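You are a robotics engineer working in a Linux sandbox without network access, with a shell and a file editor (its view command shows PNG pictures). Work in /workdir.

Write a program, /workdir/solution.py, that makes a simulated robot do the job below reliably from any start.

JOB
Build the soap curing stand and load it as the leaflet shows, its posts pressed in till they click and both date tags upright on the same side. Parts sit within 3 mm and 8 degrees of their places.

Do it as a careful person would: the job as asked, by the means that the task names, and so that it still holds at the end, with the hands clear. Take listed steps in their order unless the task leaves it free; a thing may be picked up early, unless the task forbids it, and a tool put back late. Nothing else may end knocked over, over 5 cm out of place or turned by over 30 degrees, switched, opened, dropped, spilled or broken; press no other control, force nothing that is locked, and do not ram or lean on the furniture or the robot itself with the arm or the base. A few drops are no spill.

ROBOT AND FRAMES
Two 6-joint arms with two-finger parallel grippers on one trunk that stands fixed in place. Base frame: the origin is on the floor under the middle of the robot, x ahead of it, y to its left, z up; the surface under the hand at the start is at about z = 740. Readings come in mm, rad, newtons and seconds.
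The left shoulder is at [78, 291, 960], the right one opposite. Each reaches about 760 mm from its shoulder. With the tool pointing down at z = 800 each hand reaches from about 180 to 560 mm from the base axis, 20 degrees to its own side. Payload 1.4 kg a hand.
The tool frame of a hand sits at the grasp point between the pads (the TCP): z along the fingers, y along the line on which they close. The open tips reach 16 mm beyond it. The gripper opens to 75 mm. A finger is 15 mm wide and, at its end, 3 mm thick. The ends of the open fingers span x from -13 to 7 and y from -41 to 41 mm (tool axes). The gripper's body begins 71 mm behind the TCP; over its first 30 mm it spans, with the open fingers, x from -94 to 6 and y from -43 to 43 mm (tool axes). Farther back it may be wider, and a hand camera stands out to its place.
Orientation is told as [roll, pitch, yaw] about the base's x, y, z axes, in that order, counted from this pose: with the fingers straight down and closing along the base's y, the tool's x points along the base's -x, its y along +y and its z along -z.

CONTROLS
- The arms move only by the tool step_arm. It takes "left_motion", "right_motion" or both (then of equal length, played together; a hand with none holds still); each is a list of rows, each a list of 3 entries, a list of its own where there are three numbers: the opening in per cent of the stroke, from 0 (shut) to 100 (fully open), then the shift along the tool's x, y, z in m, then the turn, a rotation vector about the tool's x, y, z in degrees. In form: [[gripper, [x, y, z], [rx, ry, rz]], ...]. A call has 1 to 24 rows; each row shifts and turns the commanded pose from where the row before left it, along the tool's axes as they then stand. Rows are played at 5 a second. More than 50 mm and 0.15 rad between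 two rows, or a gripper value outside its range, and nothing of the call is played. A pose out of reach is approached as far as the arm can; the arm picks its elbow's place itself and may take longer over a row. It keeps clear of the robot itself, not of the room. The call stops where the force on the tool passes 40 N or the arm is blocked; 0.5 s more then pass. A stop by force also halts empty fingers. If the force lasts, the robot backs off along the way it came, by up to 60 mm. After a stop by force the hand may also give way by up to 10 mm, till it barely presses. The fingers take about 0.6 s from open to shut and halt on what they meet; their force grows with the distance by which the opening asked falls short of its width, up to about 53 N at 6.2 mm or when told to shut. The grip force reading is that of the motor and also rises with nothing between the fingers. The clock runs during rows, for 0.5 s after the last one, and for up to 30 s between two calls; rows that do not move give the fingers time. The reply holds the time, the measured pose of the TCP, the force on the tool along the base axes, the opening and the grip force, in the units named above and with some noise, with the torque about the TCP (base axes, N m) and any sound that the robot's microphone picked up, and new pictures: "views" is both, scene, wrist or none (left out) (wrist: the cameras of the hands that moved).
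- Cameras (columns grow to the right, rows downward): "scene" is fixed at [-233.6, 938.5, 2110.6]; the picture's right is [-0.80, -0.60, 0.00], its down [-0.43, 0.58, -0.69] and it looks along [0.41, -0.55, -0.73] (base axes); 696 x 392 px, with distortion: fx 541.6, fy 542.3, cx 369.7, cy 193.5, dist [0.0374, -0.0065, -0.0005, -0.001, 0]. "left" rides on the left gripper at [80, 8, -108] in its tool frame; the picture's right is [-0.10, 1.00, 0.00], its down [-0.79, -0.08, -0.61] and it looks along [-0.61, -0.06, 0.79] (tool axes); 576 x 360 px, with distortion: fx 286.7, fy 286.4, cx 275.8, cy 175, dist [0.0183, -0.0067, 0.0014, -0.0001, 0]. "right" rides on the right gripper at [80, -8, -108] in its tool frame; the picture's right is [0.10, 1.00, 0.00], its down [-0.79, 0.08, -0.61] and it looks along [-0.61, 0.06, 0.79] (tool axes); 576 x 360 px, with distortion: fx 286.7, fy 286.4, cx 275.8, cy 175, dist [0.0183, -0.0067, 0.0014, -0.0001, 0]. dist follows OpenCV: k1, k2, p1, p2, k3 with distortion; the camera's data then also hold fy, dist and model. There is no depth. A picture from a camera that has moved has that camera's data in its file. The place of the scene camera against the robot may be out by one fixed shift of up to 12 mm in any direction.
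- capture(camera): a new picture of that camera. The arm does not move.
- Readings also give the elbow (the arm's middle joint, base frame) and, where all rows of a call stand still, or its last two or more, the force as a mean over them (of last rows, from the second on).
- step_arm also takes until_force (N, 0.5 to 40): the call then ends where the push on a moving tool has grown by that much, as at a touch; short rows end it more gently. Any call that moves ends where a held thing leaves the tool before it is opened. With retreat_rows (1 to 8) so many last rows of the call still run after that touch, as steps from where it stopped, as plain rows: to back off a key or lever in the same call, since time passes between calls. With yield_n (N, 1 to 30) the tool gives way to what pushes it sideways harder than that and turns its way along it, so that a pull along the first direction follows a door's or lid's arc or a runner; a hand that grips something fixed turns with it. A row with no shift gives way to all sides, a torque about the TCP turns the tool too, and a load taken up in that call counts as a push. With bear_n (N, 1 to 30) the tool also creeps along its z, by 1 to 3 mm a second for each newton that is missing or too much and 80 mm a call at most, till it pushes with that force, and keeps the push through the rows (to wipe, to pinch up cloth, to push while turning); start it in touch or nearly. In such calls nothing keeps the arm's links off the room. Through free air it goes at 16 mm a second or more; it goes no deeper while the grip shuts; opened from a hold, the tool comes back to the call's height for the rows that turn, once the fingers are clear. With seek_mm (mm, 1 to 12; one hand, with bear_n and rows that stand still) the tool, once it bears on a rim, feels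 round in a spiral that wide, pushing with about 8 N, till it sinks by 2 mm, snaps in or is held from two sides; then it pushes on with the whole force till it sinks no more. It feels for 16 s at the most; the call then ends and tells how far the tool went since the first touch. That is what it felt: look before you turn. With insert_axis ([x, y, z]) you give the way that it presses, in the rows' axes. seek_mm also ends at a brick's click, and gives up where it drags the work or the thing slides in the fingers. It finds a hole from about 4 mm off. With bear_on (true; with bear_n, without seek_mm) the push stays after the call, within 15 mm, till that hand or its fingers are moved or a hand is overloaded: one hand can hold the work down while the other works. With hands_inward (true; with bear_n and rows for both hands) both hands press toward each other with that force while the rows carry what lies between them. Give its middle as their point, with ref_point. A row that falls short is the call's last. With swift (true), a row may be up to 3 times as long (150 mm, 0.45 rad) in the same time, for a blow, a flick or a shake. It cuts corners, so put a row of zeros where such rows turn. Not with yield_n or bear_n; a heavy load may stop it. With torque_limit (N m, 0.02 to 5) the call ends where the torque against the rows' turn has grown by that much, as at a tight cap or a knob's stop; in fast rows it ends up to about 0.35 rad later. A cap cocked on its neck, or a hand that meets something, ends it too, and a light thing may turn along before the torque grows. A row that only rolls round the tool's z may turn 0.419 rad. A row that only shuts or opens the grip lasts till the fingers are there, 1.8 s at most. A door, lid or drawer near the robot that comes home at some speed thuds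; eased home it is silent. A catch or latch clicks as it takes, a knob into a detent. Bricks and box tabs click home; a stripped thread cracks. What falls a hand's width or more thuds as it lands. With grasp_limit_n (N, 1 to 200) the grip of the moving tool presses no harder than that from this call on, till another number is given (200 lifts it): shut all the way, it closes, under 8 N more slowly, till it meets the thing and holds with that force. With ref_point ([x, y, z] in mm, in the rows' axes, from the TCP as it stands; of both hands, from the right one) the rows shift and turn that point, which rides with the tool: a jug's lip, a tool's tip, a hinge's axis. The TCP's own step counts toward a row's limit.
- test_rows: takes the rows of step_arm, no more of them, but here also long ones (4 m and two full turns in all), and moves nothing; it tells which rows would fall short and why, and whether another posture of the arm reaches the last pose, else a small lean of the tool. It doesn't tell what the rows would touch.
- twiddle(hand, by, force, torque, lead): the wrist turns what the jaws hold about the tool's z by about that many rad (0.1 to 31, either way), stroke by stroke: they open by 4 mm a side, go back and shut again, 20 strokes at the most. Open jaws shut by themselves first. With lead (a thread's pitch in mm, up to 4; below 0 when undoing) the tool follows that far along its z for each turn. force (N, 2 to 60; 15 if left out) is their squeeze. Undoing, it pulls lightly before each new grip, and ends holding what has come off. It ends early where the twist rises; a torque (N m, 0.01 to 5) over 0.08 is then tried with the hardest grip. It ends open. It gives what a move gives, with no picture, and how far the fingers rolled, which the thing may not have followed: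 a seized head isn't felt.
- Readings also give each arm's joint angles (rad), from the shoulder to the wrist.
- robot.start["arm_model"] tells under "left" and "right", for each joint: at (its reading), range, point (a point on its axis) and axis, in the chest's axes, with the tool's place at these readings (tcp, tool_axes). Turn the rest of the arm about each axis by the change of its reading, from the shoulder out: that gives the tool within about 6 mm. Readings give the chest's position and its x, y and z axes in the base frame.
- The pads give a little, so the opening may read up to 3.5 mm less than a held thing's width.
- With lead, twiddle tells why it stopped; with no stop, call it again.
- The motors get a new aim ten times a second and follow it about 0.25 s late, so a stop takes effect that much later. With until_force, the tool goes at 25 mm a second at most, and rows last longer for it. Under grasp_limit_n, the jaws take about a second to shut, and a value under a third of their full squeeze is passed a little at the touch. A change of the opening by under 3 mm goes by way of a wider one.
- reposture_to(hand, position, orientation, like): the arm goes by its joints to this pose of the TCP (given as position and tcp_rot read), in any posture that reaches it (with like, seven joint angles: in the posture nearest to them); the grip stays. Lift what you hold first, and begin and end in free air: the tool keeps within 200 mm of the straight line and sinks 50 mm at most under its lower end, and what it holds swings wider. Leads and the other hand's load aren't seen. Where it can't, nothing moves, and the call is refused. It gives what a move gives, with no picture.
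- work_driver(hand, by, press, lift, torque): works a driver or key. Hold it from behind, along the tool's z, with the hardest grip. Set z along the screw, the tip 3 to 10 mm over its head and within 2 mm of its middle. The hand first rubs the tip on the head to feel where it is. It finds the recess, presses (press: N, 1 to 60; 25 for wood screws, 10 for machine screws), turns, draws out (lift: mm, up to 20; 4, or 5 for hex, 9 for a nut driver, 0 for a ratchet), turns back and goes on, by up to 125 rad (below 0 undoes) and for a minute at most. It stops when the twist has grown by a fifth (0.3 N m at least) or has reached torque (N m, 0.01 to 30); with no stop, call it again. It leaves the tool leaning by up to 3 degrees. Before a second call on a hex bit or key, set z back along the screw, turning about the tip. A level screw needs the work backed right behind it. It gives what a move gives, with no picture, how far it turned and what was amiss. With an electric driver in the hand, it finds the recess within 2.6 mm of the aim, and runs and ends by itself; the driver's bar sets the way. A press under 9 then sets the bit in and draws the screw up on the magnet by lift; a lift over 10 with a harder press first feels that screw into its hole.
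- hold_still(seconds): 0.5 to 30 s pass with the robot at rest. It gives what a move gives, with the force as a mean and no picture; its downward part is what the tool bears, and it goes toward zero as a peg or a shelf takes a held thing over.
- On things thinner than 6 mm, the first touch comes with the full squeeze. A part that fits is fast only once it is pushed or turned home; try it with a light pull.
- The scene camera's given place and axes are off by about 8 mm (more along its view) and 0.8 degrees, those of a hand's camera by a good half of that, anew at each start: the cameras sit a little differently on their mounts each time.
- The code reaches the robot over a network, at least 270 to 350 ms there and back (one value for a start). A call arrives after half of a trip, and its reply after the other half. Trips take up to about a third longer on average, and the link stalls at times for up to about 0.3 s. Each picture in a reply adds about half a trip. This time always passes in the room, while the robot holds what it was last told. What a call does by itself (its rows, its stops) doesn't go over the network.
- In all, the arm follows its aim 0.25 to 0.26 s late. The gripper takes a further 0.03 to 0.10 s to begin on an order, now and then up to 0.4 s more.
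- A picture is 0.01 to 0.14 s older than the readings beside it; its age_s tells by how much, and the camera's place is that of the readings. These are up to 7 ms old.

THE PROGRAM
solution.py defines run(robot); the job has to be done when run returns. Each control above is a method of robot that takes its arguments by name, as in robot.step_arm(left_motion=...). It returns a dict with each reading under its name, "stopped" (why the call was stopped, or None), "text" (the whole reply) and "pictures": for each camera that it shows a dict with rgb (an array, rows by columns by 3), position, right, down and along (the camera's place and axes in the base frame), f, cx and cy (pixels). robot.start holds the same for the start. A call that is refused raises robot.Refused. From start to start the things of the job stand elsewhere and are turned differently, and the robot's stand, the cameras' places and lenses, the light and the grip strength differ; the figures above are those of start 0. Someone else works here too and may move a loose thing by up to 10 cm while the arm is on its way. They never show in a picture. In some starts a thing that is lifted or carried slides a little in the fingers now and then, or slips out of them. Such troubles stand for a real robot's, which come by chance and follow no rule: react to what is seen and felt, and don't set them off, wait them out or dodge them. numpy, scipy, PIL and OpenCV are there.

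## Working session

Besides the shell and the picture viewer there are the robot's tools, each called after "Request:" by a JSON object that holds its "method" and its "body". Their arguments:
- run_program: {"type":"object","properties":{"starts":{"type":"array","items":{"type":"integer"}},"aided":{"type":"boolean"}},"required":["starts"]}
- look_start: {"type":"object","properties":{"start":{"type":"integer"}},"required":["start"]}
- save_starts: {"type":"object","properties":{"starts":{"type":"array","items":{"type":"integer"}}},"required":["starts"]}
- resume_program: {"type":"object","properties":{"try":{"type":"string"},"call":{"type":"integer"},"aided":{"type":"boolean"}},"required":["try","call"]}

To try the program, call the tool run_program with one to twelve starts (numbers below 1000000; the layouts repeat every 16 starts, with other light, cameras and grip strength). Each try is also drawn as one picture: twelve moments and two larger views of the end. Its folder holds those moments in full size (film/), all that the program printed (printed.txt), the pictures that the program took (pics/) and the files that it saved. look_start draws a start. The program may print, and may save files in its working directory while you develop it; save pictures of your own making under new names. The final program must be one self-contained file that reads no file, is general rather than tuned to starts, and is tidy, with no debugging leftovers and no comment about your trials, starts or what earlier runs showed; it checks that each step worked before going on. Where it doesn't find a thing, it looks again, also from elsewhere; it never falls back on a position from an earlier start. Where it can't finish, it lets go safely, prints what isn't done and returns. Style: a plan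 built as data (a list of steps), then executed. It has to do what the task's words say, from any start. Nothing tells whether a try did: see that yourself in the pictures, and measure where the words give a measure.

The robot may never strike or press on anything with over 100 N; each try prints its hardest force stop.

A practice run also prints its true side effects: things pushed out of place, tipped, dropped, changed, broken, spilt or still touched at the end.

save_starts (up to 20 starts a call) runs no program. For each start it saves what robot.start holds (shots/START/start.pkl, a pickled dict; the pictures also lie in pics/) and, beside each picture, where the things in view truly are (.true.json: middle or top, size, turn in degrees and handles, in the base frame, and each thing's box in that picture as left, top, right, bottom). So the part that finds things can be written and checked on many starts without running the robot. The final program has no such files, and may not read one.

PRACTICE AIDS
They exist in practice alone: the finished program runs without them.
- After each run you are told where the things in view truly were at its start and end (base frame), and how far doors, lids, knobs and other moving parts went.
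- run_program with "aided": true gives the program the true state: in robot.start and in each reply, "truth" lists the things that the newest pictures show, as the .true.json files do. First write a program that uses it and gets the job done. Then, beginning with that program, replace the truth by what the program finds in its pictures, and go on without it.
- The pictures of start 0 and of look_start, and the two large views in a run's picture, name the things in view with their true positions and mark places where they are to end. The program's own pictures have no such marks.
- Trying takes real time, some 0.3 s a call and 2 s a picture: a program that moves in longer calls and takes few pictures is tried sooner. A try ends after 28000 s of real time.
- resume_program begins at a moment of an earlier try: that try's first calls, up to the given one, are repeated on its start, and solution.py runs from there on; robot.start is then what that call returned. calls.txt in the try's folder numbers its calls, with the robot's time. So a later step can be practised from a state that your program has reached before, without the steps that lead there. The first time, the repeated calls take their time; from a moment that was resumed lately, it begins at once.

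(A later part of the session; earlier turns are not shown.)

```bash
cd /workdir && cat src/40_trays.py src/45_search.py src/50_room.py
```

```text
# ----------------------------------------------------- the trays, and calibration by them

def floor_plan(corner, size, cell, height):
    """A level grid of points; rows run along x and columns along y."""
    xs, ys = (corner[k] + cell * np.arange(int(size[k] / cell)) for k in (0, 1))
    return np.stack(np.meshgrid(xs, ys, [height], indexing="ij"), -1)[:, :, 0]


def patch(half, yaw, cell, size):
    """A turned rectangle as a filter kernel for such a grid."""
    points = floor_plan((-size * cell, -size * cell), [(2 * size + 1.5) * cell] * 2, cell, 0)
    local = abs(points @ turn(Z, yaw)[:3, :2])
    return np.clip((np.array(half[:2]) - local) / cell + 0.5, 0, 1).prod(-1).astype(np.float32)


def spot_trays(picture):
    """Finds base and deck as long wooden patches and fits them. The darker one is the base."""
    cell = 5.0
    grid = floor_plan((200, -650), (560, 1100), cell, MAT_Z + 20)
    pixels = picture.project(grid)
    rgb, seen = picture.colours(pixels) + 10, picture.sees(grid, pixels).astype(np.float32)
    warmth = np.log(rgb[..., 0] / rgb[..., 2])
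    wooden = np.tanh((warmth - np.percentile(warmth[seen > 0], 20) - 0.35) * 6).astype(np.float32) * seen
    yaws, scores = np.arange(-24, 25, 4), []
    for yaw in yaws:
        inner, outer = patch((46, 172), yaw, cell, 44), patch((76, 210), yaw, cell, 44)
        ring = outer - patch((60, 190), yaw, cell, 44)
        scores.append(cv2.filter2D(wooden, -1, inner / inner.sum() - ring / ring.sum(), borderType=0))
    best, best_yaw, found = np.max(scores, 0), np.argmax(scores, 0), []
    for _ in range(4):
        cell_at = np.unravel_index(best.argmax(), best.shape)
        guess = level(np.r_[grid[cell_at][:2], MAT_Z], yaws[best_yaw[cell_at]])
        inside = np.all(abs(carry(inverse(guess), grid)[..., :2]) < (45, 170), -1) & (seen > 0)
        best[np.all(abs(carry(inverse(guess), grid)[..., :2]) < (80, 200), -1)] = -9
        for kind, colour in (("base", "brown"), ("deck", "wood")):
            thing = Thing(kind, colour, guess)
            fit = max((fit_edges([picture], thing, guess @ shift((x, y, 0)), spread(30, 5), (12, 9, 6, 4, 3, 2))
                       for x in (-7, 7) for y in (-24, -8, 8, 24)), key=lambda fit: fit.support)
            thing.pose = fit.pose
            if share(fit) > 0.55 and fit.support > 120 and inside.any():
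                found.append((thing, fit.support, np.median(rgb[inside][:, 1])))
    pairs = [(base, deck) for base, deck in itertools.permutations(found, 2)
             if (base[0].kind, deck[0].kind) == ("base", "deck") and base[2] < 0.8 * deck[2]]
    if not pairs:
        return None
    base, deck = max(pairs, key=lambda pair: pair[0][1] + pair[1][1])
    return base[0], deck[0]


def sight_trays(picture, trays):
    """Fits the trays in a picture whose camera may point several degrees off."""
    logs = np.log(picture.rgb.astype(np.float32) + 10)
    maps = []
    for channel in (logs[..., 0] - logs[..., 2], logs[..., 0]):
        right, down = (cv2.Sobel(channel, -1, k, 1 - k) / 4 for k in (1, 0))
        for cos, sin, _ in spokes(12).tolist():
            fall = (-(right * cos + down * sin) - abs(right * sin - down * cos) - 0.02).clip(0, 0.12)
            maps.append(cv2.GaussianBlur(cv2.dilate(fall, np.ones((5, 5))), (0, 0), 1.5)[::2, ::2])
    maps = np.pad(np.array(maps), ((0, 0), (60, 60), (60, 60)))
    samples = [visible_edges(picture, tray, tray.pose) for tray in trays]
    points, normals, kinds = (np.concatenate(part)[::3] for part in zip(*samples))
    camera, steps, tried = picture.pose, np.arange(-4, 5, 1), []
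    for right, down, roll in itertools.product(range(-48, 49, 16), range(-48, 49, 16), range(-6, 7, 2)):
        picture.pose = camera @ twist(np.r_[0, 0, 0, np.array([down, right]) / picture.focal, np.radians(roll)])
        across = normals @ picture.pose[:3, :3]
        layer = (np.round(np.arctan2(across[:, 1], across[:, 0]) * 6 / np.pi) % 12 + 12 * kinds).astype(int)
        at = (picture.project(points) / 2).round().clip(-50, picture.size // 2 + 50).astype(int) + 60
        votes = maps[layer[:, None, None], at[:, 1, None, None] + steps[:, None], at[:, 0, None, None] + steps].sum(0)
        row, column = np.unravel_index(votes.argmax(), votes.shape)
        rest = np.array([steps[row], -steps[column]]) * 2 / picture.focal
        tried.append((votes.max(), picture.pose @ twist(np.r_[0, 0, 0, rest, 0])))
    picture.pose = camera
    starts = [camera @ inverse(pose) for _, pose in sorted(tried, key=lambda trial: -trial[0])[:4]]
    return [max((fit_edges([picture], tray, start @ tray.pose, spread(15, 2), (10, 7, 5, 3, 2, 2))
                 for start in starts), key=lambda fit: fit.support) for tray in trays]


FINGERTIP = np.array([7.5, 0.0, 12.7])


def find_fingertip(pictures):
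    """Where the camera sees the shut fingers' tip: their outline is in all its pictures."""
    edges = 0
    for picture in pictures:
        logs = np.log(picture.rgb.astype(np.float32) + 10)
        edges += np.minimum(np.hypot(norm(cv2.Sobel(logs, -1, 1, 0)), norm(cv2.Sobel(logs, -1, 0, 1))), 3)
    flank = [(0, side * (2.2 + 0.152 * back), -back) for back in range(2, 23) for side in (-1, 1)]
    outline = FINGERTIP + np.array(flank + [(0, y, 0) for y in np.linspace(-1, 1, 9)])
    pixels = picture.project(carry(picture.tool, np.vstack([outline, outline * (1, 0, 1) - 3 * Z, FINGERTIP])))
    offset = np.zeros(2)
    for step, count, calm in ((1.0, 24, 1), (0.1, 15, 0)):
        tries = offset + step * np.array(list(itertools.product(range(-count, count + 1), repeat=2)))
        at = (pixels[None, :-1] + tries[:, None]).astype(np.float32)
        on, within = np.split(cv2.remap(edges, at[..., 0], at[..., 1], cv2.INTER_CUBIC), 2, axis=1)
        offset = tries[(on.sum(1) - calm * within.sum(1)).argmax()]
    return (pixels[-1] + offset - picture.centre) / picture.focal


Sighting = namedtuple("Sighting", "picture tray in_camera weight")
ERROR_SIGMA = np.r_[np.radians([0.3, 0.3, 0.3, 4, 4, 4]), 30, 30, 30, 5, 5, 5, np.radians([0.5] * 3)]


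def sighting(picture, tray, fit):
    """A tray's pose as one camera saw it, weighted in the tray's own axes."""
    axes = np.kron(np.eye(2), fit.pose[:3, :3])
    variance = inverse(axes.T @ fit.information @ axes + spread(50, 10)) + inverse(spread(0.6, 0.15))
    return Sighting(picture, tray, inverse(picture.pose) @ fit.pose, np.linalg.cholesky(inverse(variance)).T)


def calibrate(arms, trays, sightings):
    """Fits the arms' errors and the trays' places so that all sightings agree."""
    def apply(values):
        for k, arm in enumerate(arms):
            arm.error = values[15 * k:15 * k + 15]
        for tray, (x, y, yaw) in zip(trays, values[30:].reshape(-1, 3)):
            tray.pose = level((x, y, MAT_Z), yaw)

    def misfit(seen):
        arm = seen.picture.arm
        return seen.weight @ difference(seen.tray.pose, arm.true(seen.picture.joints) @ arm.eye @ seen.in_camera)

    def belief(arm):
        """The errors are small, and nearly cancel at the TCP in front of the shoulder."""
        ahead = hand_pose(arm.chain.shoulder + (340, 0, -60))
        astray = arm.true(arm.chain.solve(ahead)[0])[:3, 3] - ahead[:3, 3]
        tip = carry(inverse(arm.eye), FINGERTIP)
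        tip_astray = [] if arm.fingertip is None else (tip[:2] / tip[2] - arm.fingertip) / (0.002, 0.004)
        return np.r_[arm.error / ERROR_SIGMA, astray / (1.5, 3, 1.5), tip_astray]

    def residuals(values):
        apply(values)
        return np.concatenate([misfit(seen) for seen in sightings] + [belief(arm) for arm in arms])

    values = np.r_[arms[0].error, arms[1].error,
                   np.ravel([(*tray.position[:2], heading(tray.pose[:3, 0])) for tray in trays])]
    probes = np.diag(np.r_[ERROR_SIGMA, ERROR_SIGMA, np.ones(3 * len(trays))] * 1e-3)
    for k in range(6):
        now = residuals(values)
        if k % 3 == 0:
            slopes = np.array([residuals(values + probe) - now for probe in probes]).T
        weights = np.ones(len(now))
        sizes = norm(now[:6 * len(sightings)].reshape(-1, 6))
        weights[:6 * len(sightings)] = np.repeat(1 / (1 + (sizes / max(4, 2 * np.median(sizes))) ** 2), 6)
        values = values - probes @ np.linalg.solve(slopes.T * weights @ slopes, slopes.T * weights @ now)
    apply(values)
    return np.array([norm(misfit(seen)) for seen in sightings])


def face_slot(tray, pictures):
    """Turns the tray's frame round if the pictures show its slot on the other side."""
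    darkness = []
    for side in (1, -1):
        lines = np.array([[(side * (SLOT_X + x), y, TRAY_TOP[tray.kind]) for y in range(-16, 17, 4)]
                          for x in (-6, -1, 0, 1, 6)], float)
        ratios = []
        for picture in pictures:
            points = carry(tray.pose, lines)
            pixels = picture.project(points)
            if picture.sees(points, pixels).all():
                light = np.median(picture.colours(pixels)[..., 0], 1) + 5
                ratios.append(light[1:4].min() / light[[0, 4]].min())
        darkness.append(np.median(ratios) if ratios else 0.9)
    if darkness[1] < darkness[0]:
        tray.pose = tray.pose @ turn(Z, 180)
    return darkness


# ------------------------------------------------------------- the table and what is on it
# Lengths on the table count from the place that is meant for the base.

TABLE_X, TABLE_Y, MAT_X, MAT_Y = (-257, 282), 600, (-222, 62), 436
LEAFLET_FOOT, LEAFLET_LEAN, LEAFLET_HALF = 82, 30, np.array([2.0, 210.0, 150.0])
PLATFORM = (shift((35, 0, 860)), (120, 428, 30))


def best_shift(pictures, borders, direction, shifts):
    """The shift at which pictures get darker across borders, each given as points and a step."""
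    light = np.vstack([points - step for points, step in borders]) + shifts[:, None, None] * direction
    dark = np.vstack([points + step for points, step in borders]) + shifts[:, None, None] * direction
    total = np.zeros(len(shifts))
    for picture in pictures:
        pixels = picture.project(light), picture.project(dark)
        fall = np.log(picture.colours(pixels[0])[..., 2] + 6) - np.log(picture.colours(pixels[1])[..., 2] + 6)
        total += (fall.clip(-0.5, 0.5) * picture.sees(light, pixels[0]) * picture.sees(dark, pixels[1])).sum(1)
    return shifts[total.argmax()] * direction


class Table:
    """Where the table with its mat, the walls and the leaflet are."""

    def __init__(self, pictures, base):
        def line(start, end):
            return self.origin + np.linspace(start, end, 20)

        self.origin = np.r_[base.position[:2], TABLE_Z]
        shifts = np.arange(-160, 161, 2.0)
        self.origin += best_shift(pictures, [(line((x, -450, 0), (x, 450, 0)), 4 * np.sign(x) * X)
                                             for x in TABLE_X], X, shifts)
        self.origin += best_shift(pictures, [(line((-200, y, z), (50, y, z)), 4 * side * Y) for y, z, side in
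                                             ((-TABLE_Y, 0, -1), (-MAT_Y, 6, 1), (MAT_Y, 6, -1))], Y, shifts)
        board = shift(self.origin + LEAFLET_FOOT * X) @ turn(Y, LEAFLET_LEAN) @ shift(LEAFLET_HALF[2] * Z)
        sides = [(carry(board, np.linspace((0, side, 0), (0, side, 0.9), 20) * LEAFLET_HALF), 5 * side * Y)
                 for side in (-1, 1)]
        board = shift(best_shift(pictures, sides, Y, shifts)) @ board
        self.leaflet = (board @ shift(40 * X), LEAFLET_HALF + (40, 3, 3))
        self.holders = []
        self.fixtures = [self.block(TABLE_X, (-900, 2000), (-60, -5)), self.block(MAT_X, (-MAT_Y, MAT_Y), (-50, 1)),
                         self.leaflet,
                         self.block((TABLE_X[1], 600), (-900, 2000), (0, 900)),
                         self.block((-900, 600), (-900, -TABLE_Y), (0, 900)),
                         self.block(TABLE_X, (TABLE_Y + 30, 2000), (0, 80)),
                         PLATFORM]

    def block(self, *ranges):
        ranges = np.array(ranges, float)
        return shift(self.origin + ranges.mean(1)), np.diff(ranges)[:, 0] / 2

    def inside(self, points, xs, half_width):
        """How far points lie inside a rectangle on the table."""
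        x, y = np.moveaxis((points - self.origin)[..., :2], -1, 0)
        return np.minimum(np.minimum(x - xs[0], xs[1] - x), half_width - abs(y))

    def ground(self, points):
        return np.where(self.inside(points, MAT_X, MAT_Y) > 0, MAT_Z, TABLE_Z)


# The ways in which a thing can rest: its turn, the height of its middle and the yaws that differ.
STANCES = {"soap": [(np.eye(4), 25, 180), (turn(X, 90), 11, 180), (turn(Y, 90), 35, 180)],
           "tag": [(np.eye(4), 20, 180), (turn(Y, 90), 1.5, 90)],
           "post": [(np.eye(4), 56, 1), (turn(Y, 90), 9, 180)],
           "base": [(np.eye(4), 0, 180)], "deck": [(np.eye(4), 0, 180)]}
CELL, POST_PITCH = np.array([5.0, 5.0, 10.0]), 52.0


class Search:
    """Finds things by the colours that several pictures agree on in a grid of space."""

    def __init__(self, pictures, table, centre, radius, top=850):
        self.pictures, self.table = pictures, table
        low = np.maximum(centre[:2] - radius, table.origin[:2] + (TABLE_X[0], -TABLE_Y))
        high = np.minimum(centre[:2] + radius, table.origin[:2] + (TABLE_X[1], TABLE_Y - 20))
        self.grid = np.moveaxis(np.mgrid[low[0]:high[0]:CELL[0], low[1]:high[1]:CELL[1],
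                                         TABLE_Z + 6:top:CELL[2]], 0, -1).astype(np.float32)
        self.votes = np.zeros((len(COLOURS),) + self.grid.shape[:3], np.float32)
        for picture in pictures:
            labels = picture.labels(self.grid)
            weight = np.minimum(1, (380 / norm(self.grid - picture.pose[:3, 3])) ** 3)
            for number, votes in enumerate(self.votes):
                votes += weight * (labels == number)

    def occupancy(self, colour, others):
        """How surely each cell outside the known things is filled with a colour."""
        own, grey = self.votes[list(COLOURS).index(colour)], self.votes[GREY]
        if colour == "wood":
            own = own + 0.7 * self.votes[list(COLOURS).index("orange")]
        filled = own / (own + 2 * grey + 0.4 * (self.votes.sum(0) - own - grey) + 0.2)
        some = filled > 0.05
        known = Obstacles(others, [self.table.leaflet] + self.table.holders)
        filled[some] *= known.gaps(self.grid[some], far=6.0) > 4
        return filled

    def guesses(self, filled, boxes, stances):
        """For each stance and yaw of a shape: its pose, its height, and the best score and layer by place."""
        corners = np.array(list(itertools.product((-1, 0, 1), repeat=3)))
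        inner = [centre + corners * np.maximum(half - 5, 0) for centre, half in boxes]
        outer = np.vstack([(points + corners * 14)[abs(corners).sum(1) % 3 > 0] for points in inner])
        reach = norm(outer).max()
        pad = np.ceil(reach / CELL).astype(int)
        padded = np.pad(filled, np.c_[pad, pad])

        def mean(points):
            cells = np.unique((points / CELL).round().astype(int), axis=0) + pad
            return sum(padded[x:, y:, z:][tuple(slice(n) for n in filled.shape)] for x, y, z in cells) / len(cells)

        for stance, height, yaws in stances:
            lift = self.grid[..., 2] - self.table.ground(self.grid) - height
            unlikely = np.clip((abs(lift) - 5) / 40, 0, 0.25) + 9 * (lift < -6)
            for yaw in range(0, yaws, 5 if reach > 80 else 15):
                pose = turn(Z, yaw) @ stance
                around = carry(pose, outer)
                score = mean(carry(pose, np.vstack(inner))) - 0.7 * mean(around[around[:, 2] > -height]) - unlikely
                yield pose, height, score.max(2), score.argmax(2)

    def find_posts(self, others):
        """The four posts that stand in a row, and the bar that holds them."""
        places = POST_PITCH * np.array([-1.5, -0.5, 0.5, 1.5])[:, None] * Y
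        boxes = [(place, SHAPES["post"].boxes[0][1]) for place in places]
        pose, height, score, _ = max(self.guesses(self.occupancy("wood", others), boxes, [(np.eye(4), 56, 180)]),
                                     key=lambda guess: guess[2].max())
        middle = self.grid[np.unravel_index(score.argmax(), score.shape)][0].astype(float)
        pose = shift(np.r_[middle[:2], MAT_Z + height]) @ pose
        posts = [Thing("post", "wood", shift(place)) for place in carry(pose, places)]
        for post in posts + posts:
            post.pose = refit(self.pictures, post, spread((4, 4, 0.5), 0.3), (7, 5, 3, 2), others + posts).pose
        row = posts[-1].position - posts[0].position
        bar = level(np.mean([post.position for post in posts], 0) - (height - 7) * Z, heading(row))
        return (posts, (bar, np.array([112.0, 20.0, 7.0]))) if score.max() > 0.3 else ([], None)

    def find(self, kind, colour, count, others, stances=slice(None)):
        """Up to count things of a kind and colour that are not among the others."""
        guesses = self.guesses(self.occupancy(colour, others), SHAPES[kind].boxes[:1], STANCES[kind][stances])
        poses, heights, scores, layers = (np.array(part) for part in zip(*guesses))
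        floor, found = self.grid[:, :, 0], []
        for _ in range(count + 3):
            if scores.max() < 0.12 or sum(share(fit) > 0.6 for fit, _ in found) >= count:
                break
            distance = norm(floor - floor[np.unravel_index(scores.max(0).argmax(), floor.shape[:2])])
            local = np.where(distance < 25, scores, -9).reshape(len(poses), -1)
            fits = []
            for k in np.argsort(-local.max(1))[:8]:
                cell = np.unravel_index(local[k].argmax(), floor.shape[:2])
                position = self.grid[cell][layers[k][cell]].astype(float)
                resting = self.table.ground(position) + heights[k]
                position[2] = resting if position[2] < resting + 9 else position[2]
                thing = Thing(kind, colour, shift(position) @ poses[k])
                fits.append(refit(self.pictures, thing, spread((12, 12, 3), (5, 5, 20)), (9, 6, 4, 3, 2), others))
            for rank in range(2):
                thing.pose = max(fits, key=lambda fit: fit.support * share(fit)).pose
                fits.append(refit(self.pictures, thing, spread((12, 12, 3), (5, 5, 20)), (6, 4, 3, 2), others))
            fit = max(fits, key=lambda fit: fit.support * share(fit))
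            thing.pose = fit.pose
            scores[:, distance < 18] = -9
            if share(fit) > 0.3 and all(norm(thing.position - other.position) > 20 for _, other in found):
                found.append((fit, thing))
                scores[:, thing.covers(floor, 12)] = -9
        return sorted(found, key=lambda entry: -share(entry[0]))[:count]


def refit(pictures, thing, prior, reaches, others):
    """Fits a thing from its last known pose, in the pictures that show it best."""
    def worth(picture):
        points = carry(thing.pose, thing.shape.edges[::7, :3])
        return picture.sees(points, picture.project(points)).mean() / norm(thing.position - picture.pose[:3, 3])

    near = [other for other in others if other is not thing and
            (other.kind in TRAY_TOP or norm(other.position - thing.position) < 160)]
    return fit_edges(sorted(pictures, key=worth)[-6:], thing, thing.pose, prior, reaches, near)
# ------------------------------------------------------------------------- keeping clear

def hand_balls(opening):
    """The hand as balls (x, y, z, radius) in the tool frame."""
    body = [(x, y, z, 13) for x in np.linspace(-83, -4, 5) for y in (-33, -11, 11, 33) for z in (-76, -96)]
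    motor = [(-44, 0, -122, 42), (-44, 0, -160, 42)]
    camera = [(87, 0, -117, 22)] + [(x, 0, -112, 10) for x in (18, 36, 54)]
    fingers = finger_points(opening)
    return np.vstack([np.c_[fingers, np.zeros(len(fingers))], body, motor, camera])


def surface_points(thing, spacing=14):
    """Points over the boxes of a thing, in its own frame."""
    points = []
    for centre, half in thing.shape.boxes:
        grid = np.array(list(itertools.product(*(np.linspace(-1, 1, 2 + int(2 * h / spacing)) for h in half))))
        points.append(centre + half * grid[abs(grid).max(1) == 1])
    return np.vstack(points)


class Obstacles:
    """Boxes to keep clear of, above the table."""

    def __init__(self, things, fixtures=()):
        self.things = things
        boxes = [(thing.pose @ shift(centre), half) for thing in things for centre, half in thing.shape.boxes]
        poses, halves = zip(*(boxes + list(fixtures)))
        self.poses, self.halves = np.array(poses), np.array(halves, float)
        self.extent = (abs(self.poses[:, :3, :3]) @ self.halves[..., None])[..., 0]

    def gaps(self, points, radii=0.0, far=40.0):
        """How far each ball stays from the nearest box, up to far."""
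        gaps = np.full(points.shape[:-1], far)
        radii = np.broadcast_to(radii, gaps.shape)
        cloud, centres = points.reshape(-1, 3), self.poses[:, :3, 3]
        away = np.maximum(cloud.min(0, initial=1e9) - centres, centres - cloud.max(0, initial=-1e9)) - self.extent
        some = away.max(1) < far + radii.max(initial=0)
        for pose, half, extent in zip(self.poses[some], self.halves[some], self.extent[some]):
            near = (abs(points - pose[:3, 3]) - extent).max(-1) < far + radii
            if near.any():
                beyond = abs((points[near] - pose[:3, 3]) @ pose[:3, :3]) - half
                gap = norm(np.maximum(beyond, 0)) + np.minimum(beyond.max(1), 0) - radii[near]
                gaps[near] = np.minimum(gaps[near], gap)
        return gaps

    def clearance(self, arm, joints, balls, far=12.0):
        """The smallest gap of the hand and forearm for each row of joint readings."""
        tools = arm.true(joints)
        points = balls[:, :3] @ np.swapaxes(tools[:, :3, :3], 1, 2) + tools[:, None, :3, 3]
        links = arm.chain.links(joints + arm.error[:6]) + arm.error[6:9]
        forearm = links[:, 1:2] + (links[:, :1] - links[:, 1:2]) * np.array([[0], [0.25], [0.5]])
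        radii = np.r_[balls[:, 3], 45, 45, 45]
        return self.gaps(np.concatenate([points, forearm], 1), radii, far).min(1)


def raised(arm, joints, height, pull):
    """Joints that take the tool up to a height and nearer to the shoulder, as far as they can."""
    pose = arm.chain.forward(joints)
    inward = unit((arm.chain.shoulder - pose[:3, 3]) * (1, 1, 0))
    joints = arm.chain.solve(shift(max(0, height - pose[2, 3]) * Z + pull * inward) @ pose)[0]
    joints = joints + max(0, FOREARM_BEND + 0.45 - joints[2]) * np.array([0, -0.5, 1, -0.5, 0, 0])
    return np.clip(joints, JOINT_LOW + 0.07, JOINT_HIGH - 0.07)


def eased(arm, corners, pace):
    """Joint readings along the corners, in rows that start and end gently, and the way gone."""
    fine = np.vstack([np.linspace(a, b, 30) for a, b in zip(corners, corners[1:])])
    poses = arm.chain.forward(fine)
    turned = np.linalg.norm(np.diff(poses[:, :3, :3], axis=0), axis=(1, 2)) * 215
    gone = np.r_[0, np.cumsum(np.maximum(norm(np.diff(poses[:, :3, 3], axis=0)), turned))]
    marks = [0.0]
    while marks[-1] < gone[-1] or len(marks) == 1:
        marks.append(min(gone[-1], marks[-1] + min(pace, 12 + marks[-1], 6 + 0.5 * (gone[-1] - marks[-1]))))
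    return np.stack([np.interp(marks, gone, column) for column in fine.T], 1), np.array(marks)


def route(arm, goal, obstacles, margin=22):
    """The lowest way to the goal joints that keeps the hand and its load clear of things."""
    balls = hand_balls(max(arm.width, arm.opening))
    if arm.load:
        points = carry(arm.hold, surface_points(arm.load))
        balls = np.vstack([balls, np.c_[points, np.zeros(len(points))]])
    best = None
    for height, pull in ((0, 0), (880, 0), (920, 0), (960, 0), (960, 70), (1010, 0), (1010, 70), (1070, 100)):
        vias = [raised(arm, end, height, pull) for end in (arm.joints, goal)] if height else []
        way, gone = eased(arm, [arm.joints] + vias + [goal], 32 if arm.load else 40)
        gaps = obstacles.clearance(arm, np.vstack([way, (way[1:] + way[:-1]) / 2]), balls, margin + 2.0)
        gone = np.r_[gone, (gone[1:] + gone[:-1]) / 2]
        wanted = np.minimum(gaps[0] + 0.15 * gone, gaps[len(way) - 1] + 0.15 * (gone.max() - gone)) - 2
        lack = (np.minimum(wanted, margin) - gaps).max()
        if best is None or lack < best[0]:
            best = lack, way[1:], gaps.min() - min(gaps[0], gaps[len(way) - 1], 4)
        if lack <= 0:
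            break
    if best[2] < -3:
        raise Trouble("no free way")
    return best[1]
```

```bash
cd /workdir && cat src/60_planner.py src/70_scene.py
```

```text
# -------------------------------------------------------------------------------- grasps

Grasp = namedtuple("Grasp", "pose width cost")
Move = namedtuple("Move", "cost thing arm grasp askew target seat")
BACK_OFF, RETREAT, LIFT = 58.0, 36.0, 26.0
REGRASP_COST, SWITCH_COST, ASKEW_COST = 3.5, 0.4, 0.09


def fan(closing, angles, width, cost, point, back):
    """Grasps that close along one axis of a thing and come at a point from several angles."""
    for angle in angles:
        approach = carry(turn(closing, angle), X if closing[2] else -Z)
        pose = shift(point - approach * (back(approach) if callable(back) else back))
        pose[:3, :3] = np.c_[np.cross(closing, approach), closing, approach]
        yield Grasp(pose, width, cost)


def soap_skin(approach):
    return max(15, np.min(SOAP_HALF / (abs(approach) + 1e-6)) - 5)


GRASPS = {"soap": [grasp for closing, cost in ((X, 0.7), (Y, 0), (Z, 0.2)) for back, more in ((13, 0), (soap_skin, 0.3))
                   for grasp in fan(closing, np.arange(0, 180, 7.5), 2 * SOAP_HALF @ closing, cost + more, 0 * Z, back)],
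          "tag": [*fan(Y, np.arange(-52.5, 53, 3.75), 40, 0, 12 * Z, 6)],
          "post": [*fan(Y, np.arange(-52.5, 53, 7.5), 18, 0, 31 * Z, 2),
                   *fan(Y, np.arange(-135, 136, 7.5), 18, 0.5, 20 * Z, 11)],
          "deck": [*fan(Y, np.arange(-52.5, 53, 7.5), 10, 0, 44 * Z, 5), *fan(X, np.arange(-30, 31, 7.5), 50, 0.4, 44 * Z, 5)]}
GRASPS["deck"] += [Grasp(turn(Z, 180) @ pose, *rest) for pose, *rest in GRASPS["deck"]]
SYMMETRIES = {"soap": [np.eye(4)] + [turn(axis, 180) for axis in (X, Y, Z)], "tag": [np.eye(4), turn(Z, 180)],
              "post": [turn(Z, yaw) for yaw in range(0, 360, 10)], "deck": [np.eye(4)]}
HAND_CORNERS = np.array([(7.5, 0, 16, 0), (-7, 0, 16, 0), (-94, 0, -71, 8), (87, 0, -117, 23)])


def opening_for(width, askew=0):
    """An opening that just lets the fingers pass a thing, which may stand askew to them."""
    return min(STROKE, width + 10 + 1.3 * abs(askew))


def release_for(width):
    """An opening that just frees a thing."""
    return min(STROKE, width + (4 if width == 2 * TAG_HALF[1] else 8))


def backed(tools, distance):
    """Tool poses moved back and up from grasps."""
    tools = tools.copy()
    tools[..., :3, 3] += distance * unit(Z - tools[..., :3, 2])
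    return tools


def approach_poses(tools, back=BACK_OFF):
    """Tool poses of grasps, and on the ways to them and up from them."""
    return np.stack([tools, backed(tools, back / 2), backed(tools, back), shift(LIFT * Z) @ tools])


class Choices:
    """What it costs each arm to take or leave a thing with each grasp, at several resting poses.

    Reach is worked out for all of them at once, the room round the hand only by check.
    """

    def __init__(self, arms, table, kind, poses, grasps=None):
        self.arms, self.kind, self.poses = arms, kind, np.array(poses)
        self.grasps = grasps or GRASPS[kind]
        self.copies = np.array(SYMMETRIES[kind])[:, None] @ np.array([grasp.pose for grasp in self.grasps])
        self.costs = np.full((len(poses), len(arms)) + self.copies.shape[:2], np.inf, np.float32)
        self.checked = set()
        upward = np.einsum("pi,sgij->psgj", self.poses[:, 2, :3], self.copies[:, :, :3, :3])
        row, copy, grasp = np.nonzero((upward[..., 2] < -0.48) & (abs(upward[..., 1]) < 0.5))
        tools = self.poses[row] @ self.copies[copy, grasp]
        corners = HAND_CORNERS[:, :3] @ np.swapaxes(tools[:, :3, :3], 1, 2) + tools[:, None, :3, 3]
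        above = (corners[..., 2] - HAND_CORNERS[:, 3] - table.ground(corners)).min(1)
        lean = np.degrees(np.arctan2(-tools[:, 2, 0], -tools[:, 2, 2]))
        cost = np.array([each.cost for each in self.grasps])[grasp] + abs(lean - 18) / 90 + abs(tools[:, 2, 1]) + (abs(lean) > 56)
        for number, arm in enumerate(arms):
            room = arm.solve(tools)[1]
            self.costs[row, number, copy, grasp] = np.where((room > 0) & (above > 2),
                                                            cost + (1 - room / 30).clip(0) ** 2, np.inf)

    def check(self, row, obstacles, real=None, askew=0, leaving=False):
        """Strikes out the grasps at one pose for which there is no room. real is the thing as it stands."""
        self.checked.add(row)
        itself = Obstacles([real or Thing(self.kind, "", self.poses[row])])
        widths = np.array([grasp.width for grasp in self.grasps])
        self.costs[row, ..., widths > (30 if askew else STROKE)] = np.inf
        for (arm, costs), width in itertools.product(zip(self.arms, self.costs[row]), set(widths)):
            some = np.isfinite(costs) & (widths == width)
            if some.any():
                joints, room = arm.solve(approach_poses(self.poses[row] @ self.copies[some],
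                                                        RETREAT if leaving else BACK_OFF))
                balls = hand_balls(release_for(width) if leaving else opening_for(width, askew))
                gap = obstacles.clearance(arm, joints.reshape(-1, 6), balls).reshape(room.shape).min(0)
                own = itself.clearance(arm, joints[:3].reshape(-1, 6), balls).reshape(3, -1).min(0)
                costs[some] += np.where((room.min(0) > -3) & (gap > (-4 if leaving and self.kind == "tag" else 2)) & (own > 1.5),
                                        (1.5 - gap / 6).clip(0), np.inf)

    def best(self):
        """Rows of poses by columns of arm and grasp, whichever way round the thing is taken."""
        return self.costs.min(2).reshape(len(self.poses), -1)

    def choice(self, row, column):
        """The arm, the grasp, and the symmetry by which it fits the pose."""
        number, grasp = divmod(column, len(self.grasps))
        return self.arms[number], self.grasps[grasp], SYMMETRIES[self.kind][self.costs[row, number, :, grasp].argmin()]


class Planner:
    """Finds how to take one thing to a goal, if need be by setting it down on the way."""

    def __init__(self, arms, table, thing, others):
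        self.arms, self.table, self.thing = arms, table, thing
        self.obstacles = Obstacles(others, table.fixtures + table.holders)
        self.askew = np.array([0, -10, 10, -20, 20, -30, 30, -40, 40] if thing.kind == "soap" else [0])
        poses = [moved(thing.pose, np.r_[0, 0, 0, 0, 0, np.radians(yaw)]) for yaw in self.askew]
        self.source = Choices(arms, table, thing.kind, poses)
        self.source.check(0, self.obstacles)

    def resting_poses(self):
        """Poses in which the thing could be set down, on the freest spots of table and mat."""
        table, thing = self.table, self.thing
        if thing.kind == "deck":
            spots = [thing.position] + [table.origin + (x, y, 0) for x in (-150, -138) for y in (-25, 0, 25)]
            return [level(np.r_[spot[:2], MAT_Z], yaw) for spot in spots for yaw in (0, 180)]
        grid = floor_plan(table.origin[:2] + (TABLE_X[0], -TABLE_Y), (540, 1200), 15, MAT_Z + 14).reshape(-1, 3)
        raised_things = Obstacles(self.obstacles.things, table.holders + table.fixtures[2:])
        free = np.minimum(raised_things.gaps(grid, far=110.0), table.inside(grid, TABLE_X, TABLE_Y) + 10)
        distance = np.min([norm((grid - arm.chain.shoulder)[:, :2]) for arm in self.arms], 0)
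        free[(abs(table.inside(grid, MAT_X, MAT_Y)) < 42) | (distance > 620) | (free < 40) | (grid[:, 0] < 270)] = 0
        free[table.inside(grid, TABLE_X, TABLE_Y) < 70] = 0
        poses = []
        while free.max() > 0 and len(poses) < 1300:
            spot = grid[free.argmax()]
            free[norm(grid - spot) < 50] = 0
            for stance, height, yaws in STANCES[thing.kind][thing.kind != "soap":]:
                poses += [level(np.r_[spot[:2], table.ground(spot) + height], yaw) @ stance
                          for yaw in range(0, 180 if thing.kind == "soap" else 360, 15)]
        return poses

    def check_stop(self, stops, row):
        """Strikes out a resting pose, or grasps at it, if other things are too near."""
        points = carry(stops.poses[row], surface_points(self.thing))
        points[:, 2] = np.maximum(points[:, 2], MAT_Z + 8)
        if self.obstacles.gaps(points).min() < 9:
            stops.costs[row] = np.inf
        stops.check(row, self.obstacles)

    def move_aside(self, places, source=None):
        """The cheapest move that sets the thing down well away from some places, or None."""
        source = source or self.source
        poses = [pose for pose in self.resting_poses() if all(norm(pose[:3, 3] - place) > 190 for place in places)]
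        if not poses:
            return None
        stops = Choices(source.arms, self.table, self.thing.kind, poses, source.grasps)
        extra = norm(stops.poses[:, :3, 3] - self.thing.position) / 400 + (abs(stops.poses[:, 2, 2]) < 0.5)
        while True:
            totals = stops.best() + source.best()[0] + extra[:, None]
            row, column = np.unravel_index(totals.argmin(), totals.shape)
            if not np.isfinite(totals.min()):
                return None
            if row in stops.checked:
                return self.joined(source, 0, stops, row, column, totals.min())
            self.check_stop(stops, row)

    def joined(self, source, first, stops, row, column, cost):
        arm, grasp, taken = source.choice(first, column)
        target = stops.poses[row] @ stops.choice(row, column)[2] @ inverse(taken)
        return Move(cost, self.thing, arm, grasp._replace(pose=taken @ grasp.pose), self.askew[first], target, None)

    def move_to(self, seat, goal, active, direct):
        """The first move of the cheapest way to a seat whose pose is the goal, or None."""
        end = Choices(self.arms, self.table, self.thing.kind, [goal])
        end.check(0, self.obstacles, leaving=True)
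        stops = Choices(self.arms, self.table, self.thing.kind, [goal] + ([] if direct else self.resting_poses()))
        stops.costs[0], stops.checked = end.costs[0], {0}
        tall = (stops.poses[:, 2, 3] > MAT_Z + 27) * (self.thing.kind == "soap") * 0.7
        switch = np.repeat([SWITCH_COST * (arm is not active) for arm in self.arms], len(stops.grasps))
        costs = stops.best()
        while True:
            rest = np.r_[0, np.full(len(costs) - 1, np.inf)]
            for _ in range(0 if direct else 3):
                by_grasp = (costs + rest[:, None]).min(0)
                rest[1:] = (REGRASP_COST + tall + (costs + by_grasp).min(1))[1:]
            by_grasp = (costs + rest[:, None]).min(0)
            totals = self.source.best() + by_grasp + switch + ASKEW_COST * abs(self.askew)[:, None]
            first, column = np.unravel_index(totals.argmin(), totals.shape)
            if not np.isfinite(totals.min()):
                return None
            if first not in self.source.checked:
                self.source.check(first, self.obstacles, self.thing, self.askew[first])
                continue
            rows = [(costs[:, column] + rest).argmin()]
            while rows[-1] and len(rows) < 5:
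                rows.append((costs[:, (costs[rows[-1]] + by_grasp).argmin()] + rest).argmin())
            if stops.checked.issuperset(rows):
                move = self.joined(self.source, first, stops, rows[0], column, totals.min())
                return move._replace(seat=None if rows[0] else seat)
            for row in set(rows) - stops.checked:
                self.check_stop(stops, row)
                costs[row] = stops.costs[row].min(1).ravel()


# ----------------------------------------------------------------- knowing where things are

Seat = namedtuple("Seat", "kind colour tray offset")
STOCK = {("soap", "honey"): 3, ("soap", "rose"): 3, ("soap", "clay"): 3, ("soap", "charcoal"): 3,
         ("tag", "blue"): 1, ("tag", "orange"): 1, ("post", "wood"): 4}
# Hand poses for the survey: x and y from the base (y to the arm's own side), z, yaw, lean and roll.
SURVEY = ((-200, 120, 990, -10, 0, 0), (-120, 230, 930, -75, 10, 0), (-190, 40, 920, -15, 35, 10),
          (-110, -60, 950, 65, 0, 0), (-150, 150, 925, -20, -15, -12), (-230, 100, 940, -40, 25, -15),
          (-200, 400, 1000, 0, 0, 0), (-60, 250, 1000, 45, 0, 0), (-60, 430, 980, -45, 5, 0),
          (-170, 200, 1000, 70, 0, 0))
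IN_VIEW = np.array([-23.0, 0.0, 174.0])


def best_fit(pictures, thing, starts, prior, reaches, others):
    """The best of the fits from several starting poses; the first one wins a near tie."""
    fits = [fit_edges(pictures, thing, start, prior, reaches, others) for start in starts]
    best = max(fits, key=lambda fit: fit.support * share(fit) * (1.15 if fit is fits[0] else 1))
    return best


class Scene:
    """Both arms and all that is known about the table."""

    def __init__(self, robot, seats):
        self.arms = [Arm(robot, "right", -1), Arm(robot, "left", 1)]
        self.seats, self.active = seats, self.arms[1]
        self.table, self.trays, self.things, self.lost = None, {}, [], []

    def others(self, thing):
        return [other for other in self.things if other is not thing]

    def obstacles(self, but=None):
        if self.table is None:
            return Obstacles([], [(shift((500, 0, TABLE_Z)), (800, 1200, 6)), PLATFORM])
        return Obstacles(self.others(but), self.table.fixtures + self.table.holders)

    def seat_pose(self, seat):
        return self.trays[seat.tray].pose @ shift(seat.offset)

    def go(self, arm, pose):
        """Takes a hand to a pose over a free way, once the other hand is parked."""
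        if arm is not self.active:
            self.park(self.active)
            self.active = arm
        joints, room = arm.solve(pose)
        if room < -9:
            raise Trouble("a place is out of reach")
        if arm.play(route(arm, joints, self.obstacles(arm.load))):
            raise Trouble("the arm was stopped on its way")

    def park(self, arm):
        self.go(arm, hand_pose((230, arm.side * 470, 1020), arm.side * 30))

    def first_sight(self):
        """Looks from above till base and deck are seen."""
        for side, x, y in ((0, 300, -150), (0, 260, -50), (0, 350, -240), (1, 300, 0), (0, 380, -120), (1, 260, 80)):
            arm = self.arms[side]
            arm.opening = 0
            self.go(arm, hand_pose((x, y, 1010)))
            picture = arm.look()
            trays = spot_trays(picture)
            if trays:
                return picture, trays
        raise Trouble("base and deck were not found")

    def survey(self):
        """Looks over the table with both hands, calibrates the arms and finds all parts."""
        self.active.opening = 0
        picture, trays = self.first_sight()
        pictures = [picture]
        sightings = [sighting(picture, tray, fit) for tray, fit in zip(trays, sight_trays(picture, trays))]
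        calibrate(self.arms, trays, sightings)
        for arm in self.arms:
            for x, y, z, yaw, lean, roll in SURVEY:
                wish, home = np.r_[trays[0].position[:2] + (x, arm.side * y), z], (330, arm.side * 200, 940)
                poses = [hand_pose(at, arm.side * yaw, lean, arm.side * roll) for at in np.linspace(wish, home, 11)]
                for pose in [pose for pose in poses if arm.solve(pose)[1] > 3][:1]:
                    self.go(arm, pose)
                    pictures.append(arm.look())
                    sightings += [sighting(pictures[-1], tray, fit)
                                  for tray, fit in zip(trays, sight_trays(pictures[-1], trays))
                                  if share(fit) > 0.6 and fit.support > 90]
                    calibrate(self.arms, trays, sightings)
            arm.fingertip = find_fingertip([picture for picture in pictures if picture.arm is arm])
            calibrate(self.arms, trays, sightings)
        for picture in pictures:
            picture.update()
        for tray in trays:
            face_slot(tray, pictures)
        self.table, self.things = Table(pictures, trays[0]), list(trays)
        self.trays = {tray.kind: tray for tray in trays}
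        search = Search(pictures, self.table, self.table.origin, 700)
        posts, bar = search.find_posts(self.things)
        self.things += posts
        self.table.holders += [bar] if posts else []
        self.lost = [Thing(kind, colour, shift(self.table.origin)) for (kind, colour), count in STOCK.items()
                     for _ in range(count - len(posts) * (kind == "post"))]
        self.pick_out(search, slice(1))
        for thing in self.things[2:]:
            thing.pose = refit(pictures, thing, spread((5, 5, 3), (5, 5, 8)), (4, 3, 2, 2), self.things).pose
            if thing.kind == "tag":
                stand = level(np.r_[thing.position[:2], MAT_Z + 8], heading(thing.pose[:3, 0]))
                self.table.holders.append((stand, np.array([13.0, 19.0, 8.0])))

    def pick_out(self, search, tag_stances=slice(None)):
        """Takes those of the lost things into stock that a search shows."""
        for kind, colour in STOCK:
            wanted = [thing for thing in self.lost if (thing.kind, thing.colour) == (kind, colour)]
            if wanted:
                stances = tag_stances if kind == "tag" else slice(None)
                for (fit, found), thing in zip(search.find(kind, colour, len(wanted), self.things, stances), wanted):
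                    thing.pose = found.pose
                    thing.seat = self.seat_of(thing)
                    self.lost.remove(thing)
                    self.things.append(thing)

    def seat_of(self, thing):
        """The seat that a thing sits in, if any. A post only counts once it has been pressed."""
        for seat in self.seats:
            if (seat.kind, seat.colour) == (thing.kind, thing.colour) and thing.kind != "post":
                if self.sits(thing, seat) and all(other.seat != seat for other in self.others(thing)):
                    return seat
        return None

    def sits(self, thing, seat):
        goal = self.seat_pose(seat)
        angle = min(apart(goal @ turned, thing.pose)[1] for turned in SYMMETRIES[thing.kind])
        return norm(thing.position - goal[:3, 3]) < 5.5 and angle < 9

    def mislay(self, thing):
        """Notes that a thing isn't where it was thought to be."""
        thing.seat = None
        self.things.remove(thing)
        self.lost.append(thing)

    def look_at(self, place, count, rise=0):
        """Pictures of a place, from viewpoints as far apart as can be reached."""
        pictures, obstacles, balls, views = [], self.obstacles(), hand_balls(STROKE), []
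        for arm in self.arms:
            facing = heading(place - arm.chain.shoulder)
            tools = np.array([hand_pose(place, facing + yaw, lean) @ shift(-IN_VIEW * stretch - rise * Z)
                              for yaw in range(-90, 91, 15) for lean in (-10, 5, 20, 35) for stretch in (1, 1.4)])
            joints, room = arm.solve(tools)
            good = (room > 8) & (tools[:, 2, 3] > 885) & (obstacles.clearance(arm, joints, balls, 30.0) > 25)
            views += [(arm, tool, unit((tool @ arm.eye)[:3, 3] - place)) for tool in tools[good]]

        def worth(view):
            arm, tool, direction = view
            novelty = min([norm(direction - unit(picture.pose[:3, 3] - place)) for picture in pictures] + [0.6])
            return novelty - 0.25 * (arm is not self.active) - norm(tool[:3, 3] - place) / 900 + 0.3 * direction[2]

        for _ in range(count if views else 0):
            arm, tool, _ = max(views, key=worth)
            arm.opening = 0
            self.go(arm, tool)
            pictures.append(arm.look())
        return pictures

    def take_stock(self, pictures):
        """Refits the things that the pictures show well, and notes those that have gone."""
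        for thing in [thing for thing in self.things if thing.kind not in TRAY_TOP]:
            near = [picture for picture in pictures if norm(picture.pose[:3, 3] - thing.position) < 430]
            fit = refit(near, thing, spread(3, 2), (5, 4, 3, 2), self.things)
            if fit.samples > 60 and share(fit) < 0.25:
                self.mislay(thing)
            elif fit.samples > 60 and not thing.seat:
                thing.pose = fit.pose

    def find_lost(self):
        """Looks for lost things where they were last, then all over the table."""
        for thing in list(self.lost):
            if thing in self.lost:
                place = np.r_[thing.position[:2], MAT_Z + 20]
                pictures = self.look_at(place, 3, 20)
                self.take_stock(pictures)
                self.pick_out(Search(pictures, self.table, place, 170, self.highest()))
        places = [self.table.origin + (x, y, 20) for y in (-440, -220, 0, 220, 440) for x in (-130, 90)]
        while self.lost and places:
            places.sort(key=lambda place: -norm(place - self.lost[0].position))
            place = places.pop()
            pictures = self.look_at(place, 3, 40)
            self.take_stock(pictures)
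            self.pick_out(Search(pictures, self.table, place, 200, self.highest()))
        if self.lost:
            raise Trouble("not found: " + ", ".join(thing.name for thing in self.lost))

    def highest(self):
        return self.trays["deck"].position[2] + 90

    def confirm(self, picture, thing):
        """Finds a resting thing in a close picture. Raises Trouble if it isn't about where it was."""
        steps = [(0, 0)] + [(x, y) for x in (-12, 0, 12) for y in (-12, 0, 12) if x or y]
        starts = [shift((x, y, 0)) @ thing.pose for x, y in steps]
        near = [other for other in self.others(thing) if norm(other.position - thing.position) < 260]
        fit = best_fit([picture], thing, starts, spread((8, 8, 2), (1.5, 1.5, 6)), (10, 7, 5, 3, 2, 2), near)
        if share(fit) < 0.36:
            if thing.kind not in TRAY_TOP:
                self.mislay(thing)
            raise Trouble(f"the {thing.name} is not where it was")
        thing.pose = fit.pose
        return fit

    def sight_tray(self, picture, tray):
        """The tray's pose as this picture has it, or None. What sits in the tray follows it."""
        fit = fit_edges([picture], tray, tray.pose, spread((3, 3, 2.5), 0.6), (8, 6, 4, 3, 2, 2), self.others(tray))
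        if share(fit) < 0.5 or fit.support < 45:
            return None
        self.move_tray(tray, level(np.r_[fit.pose[:2, 3], tray.position[2]], heading(fit.pose[:3, 0])))
        return fit.pose

    def move_tray(self, tray, pose):
        step, tray.pose = pose @ inverse(tray.pose), pose
        for thing in self.things:
            if thing.seat and thing.seat.tray == tray.kind:
                if thing.kind in TRAY_TOP:
                    self.move_tray(thing, step @ thing.pose)
                else:
                    thing.pose = step @ thing.pose
```

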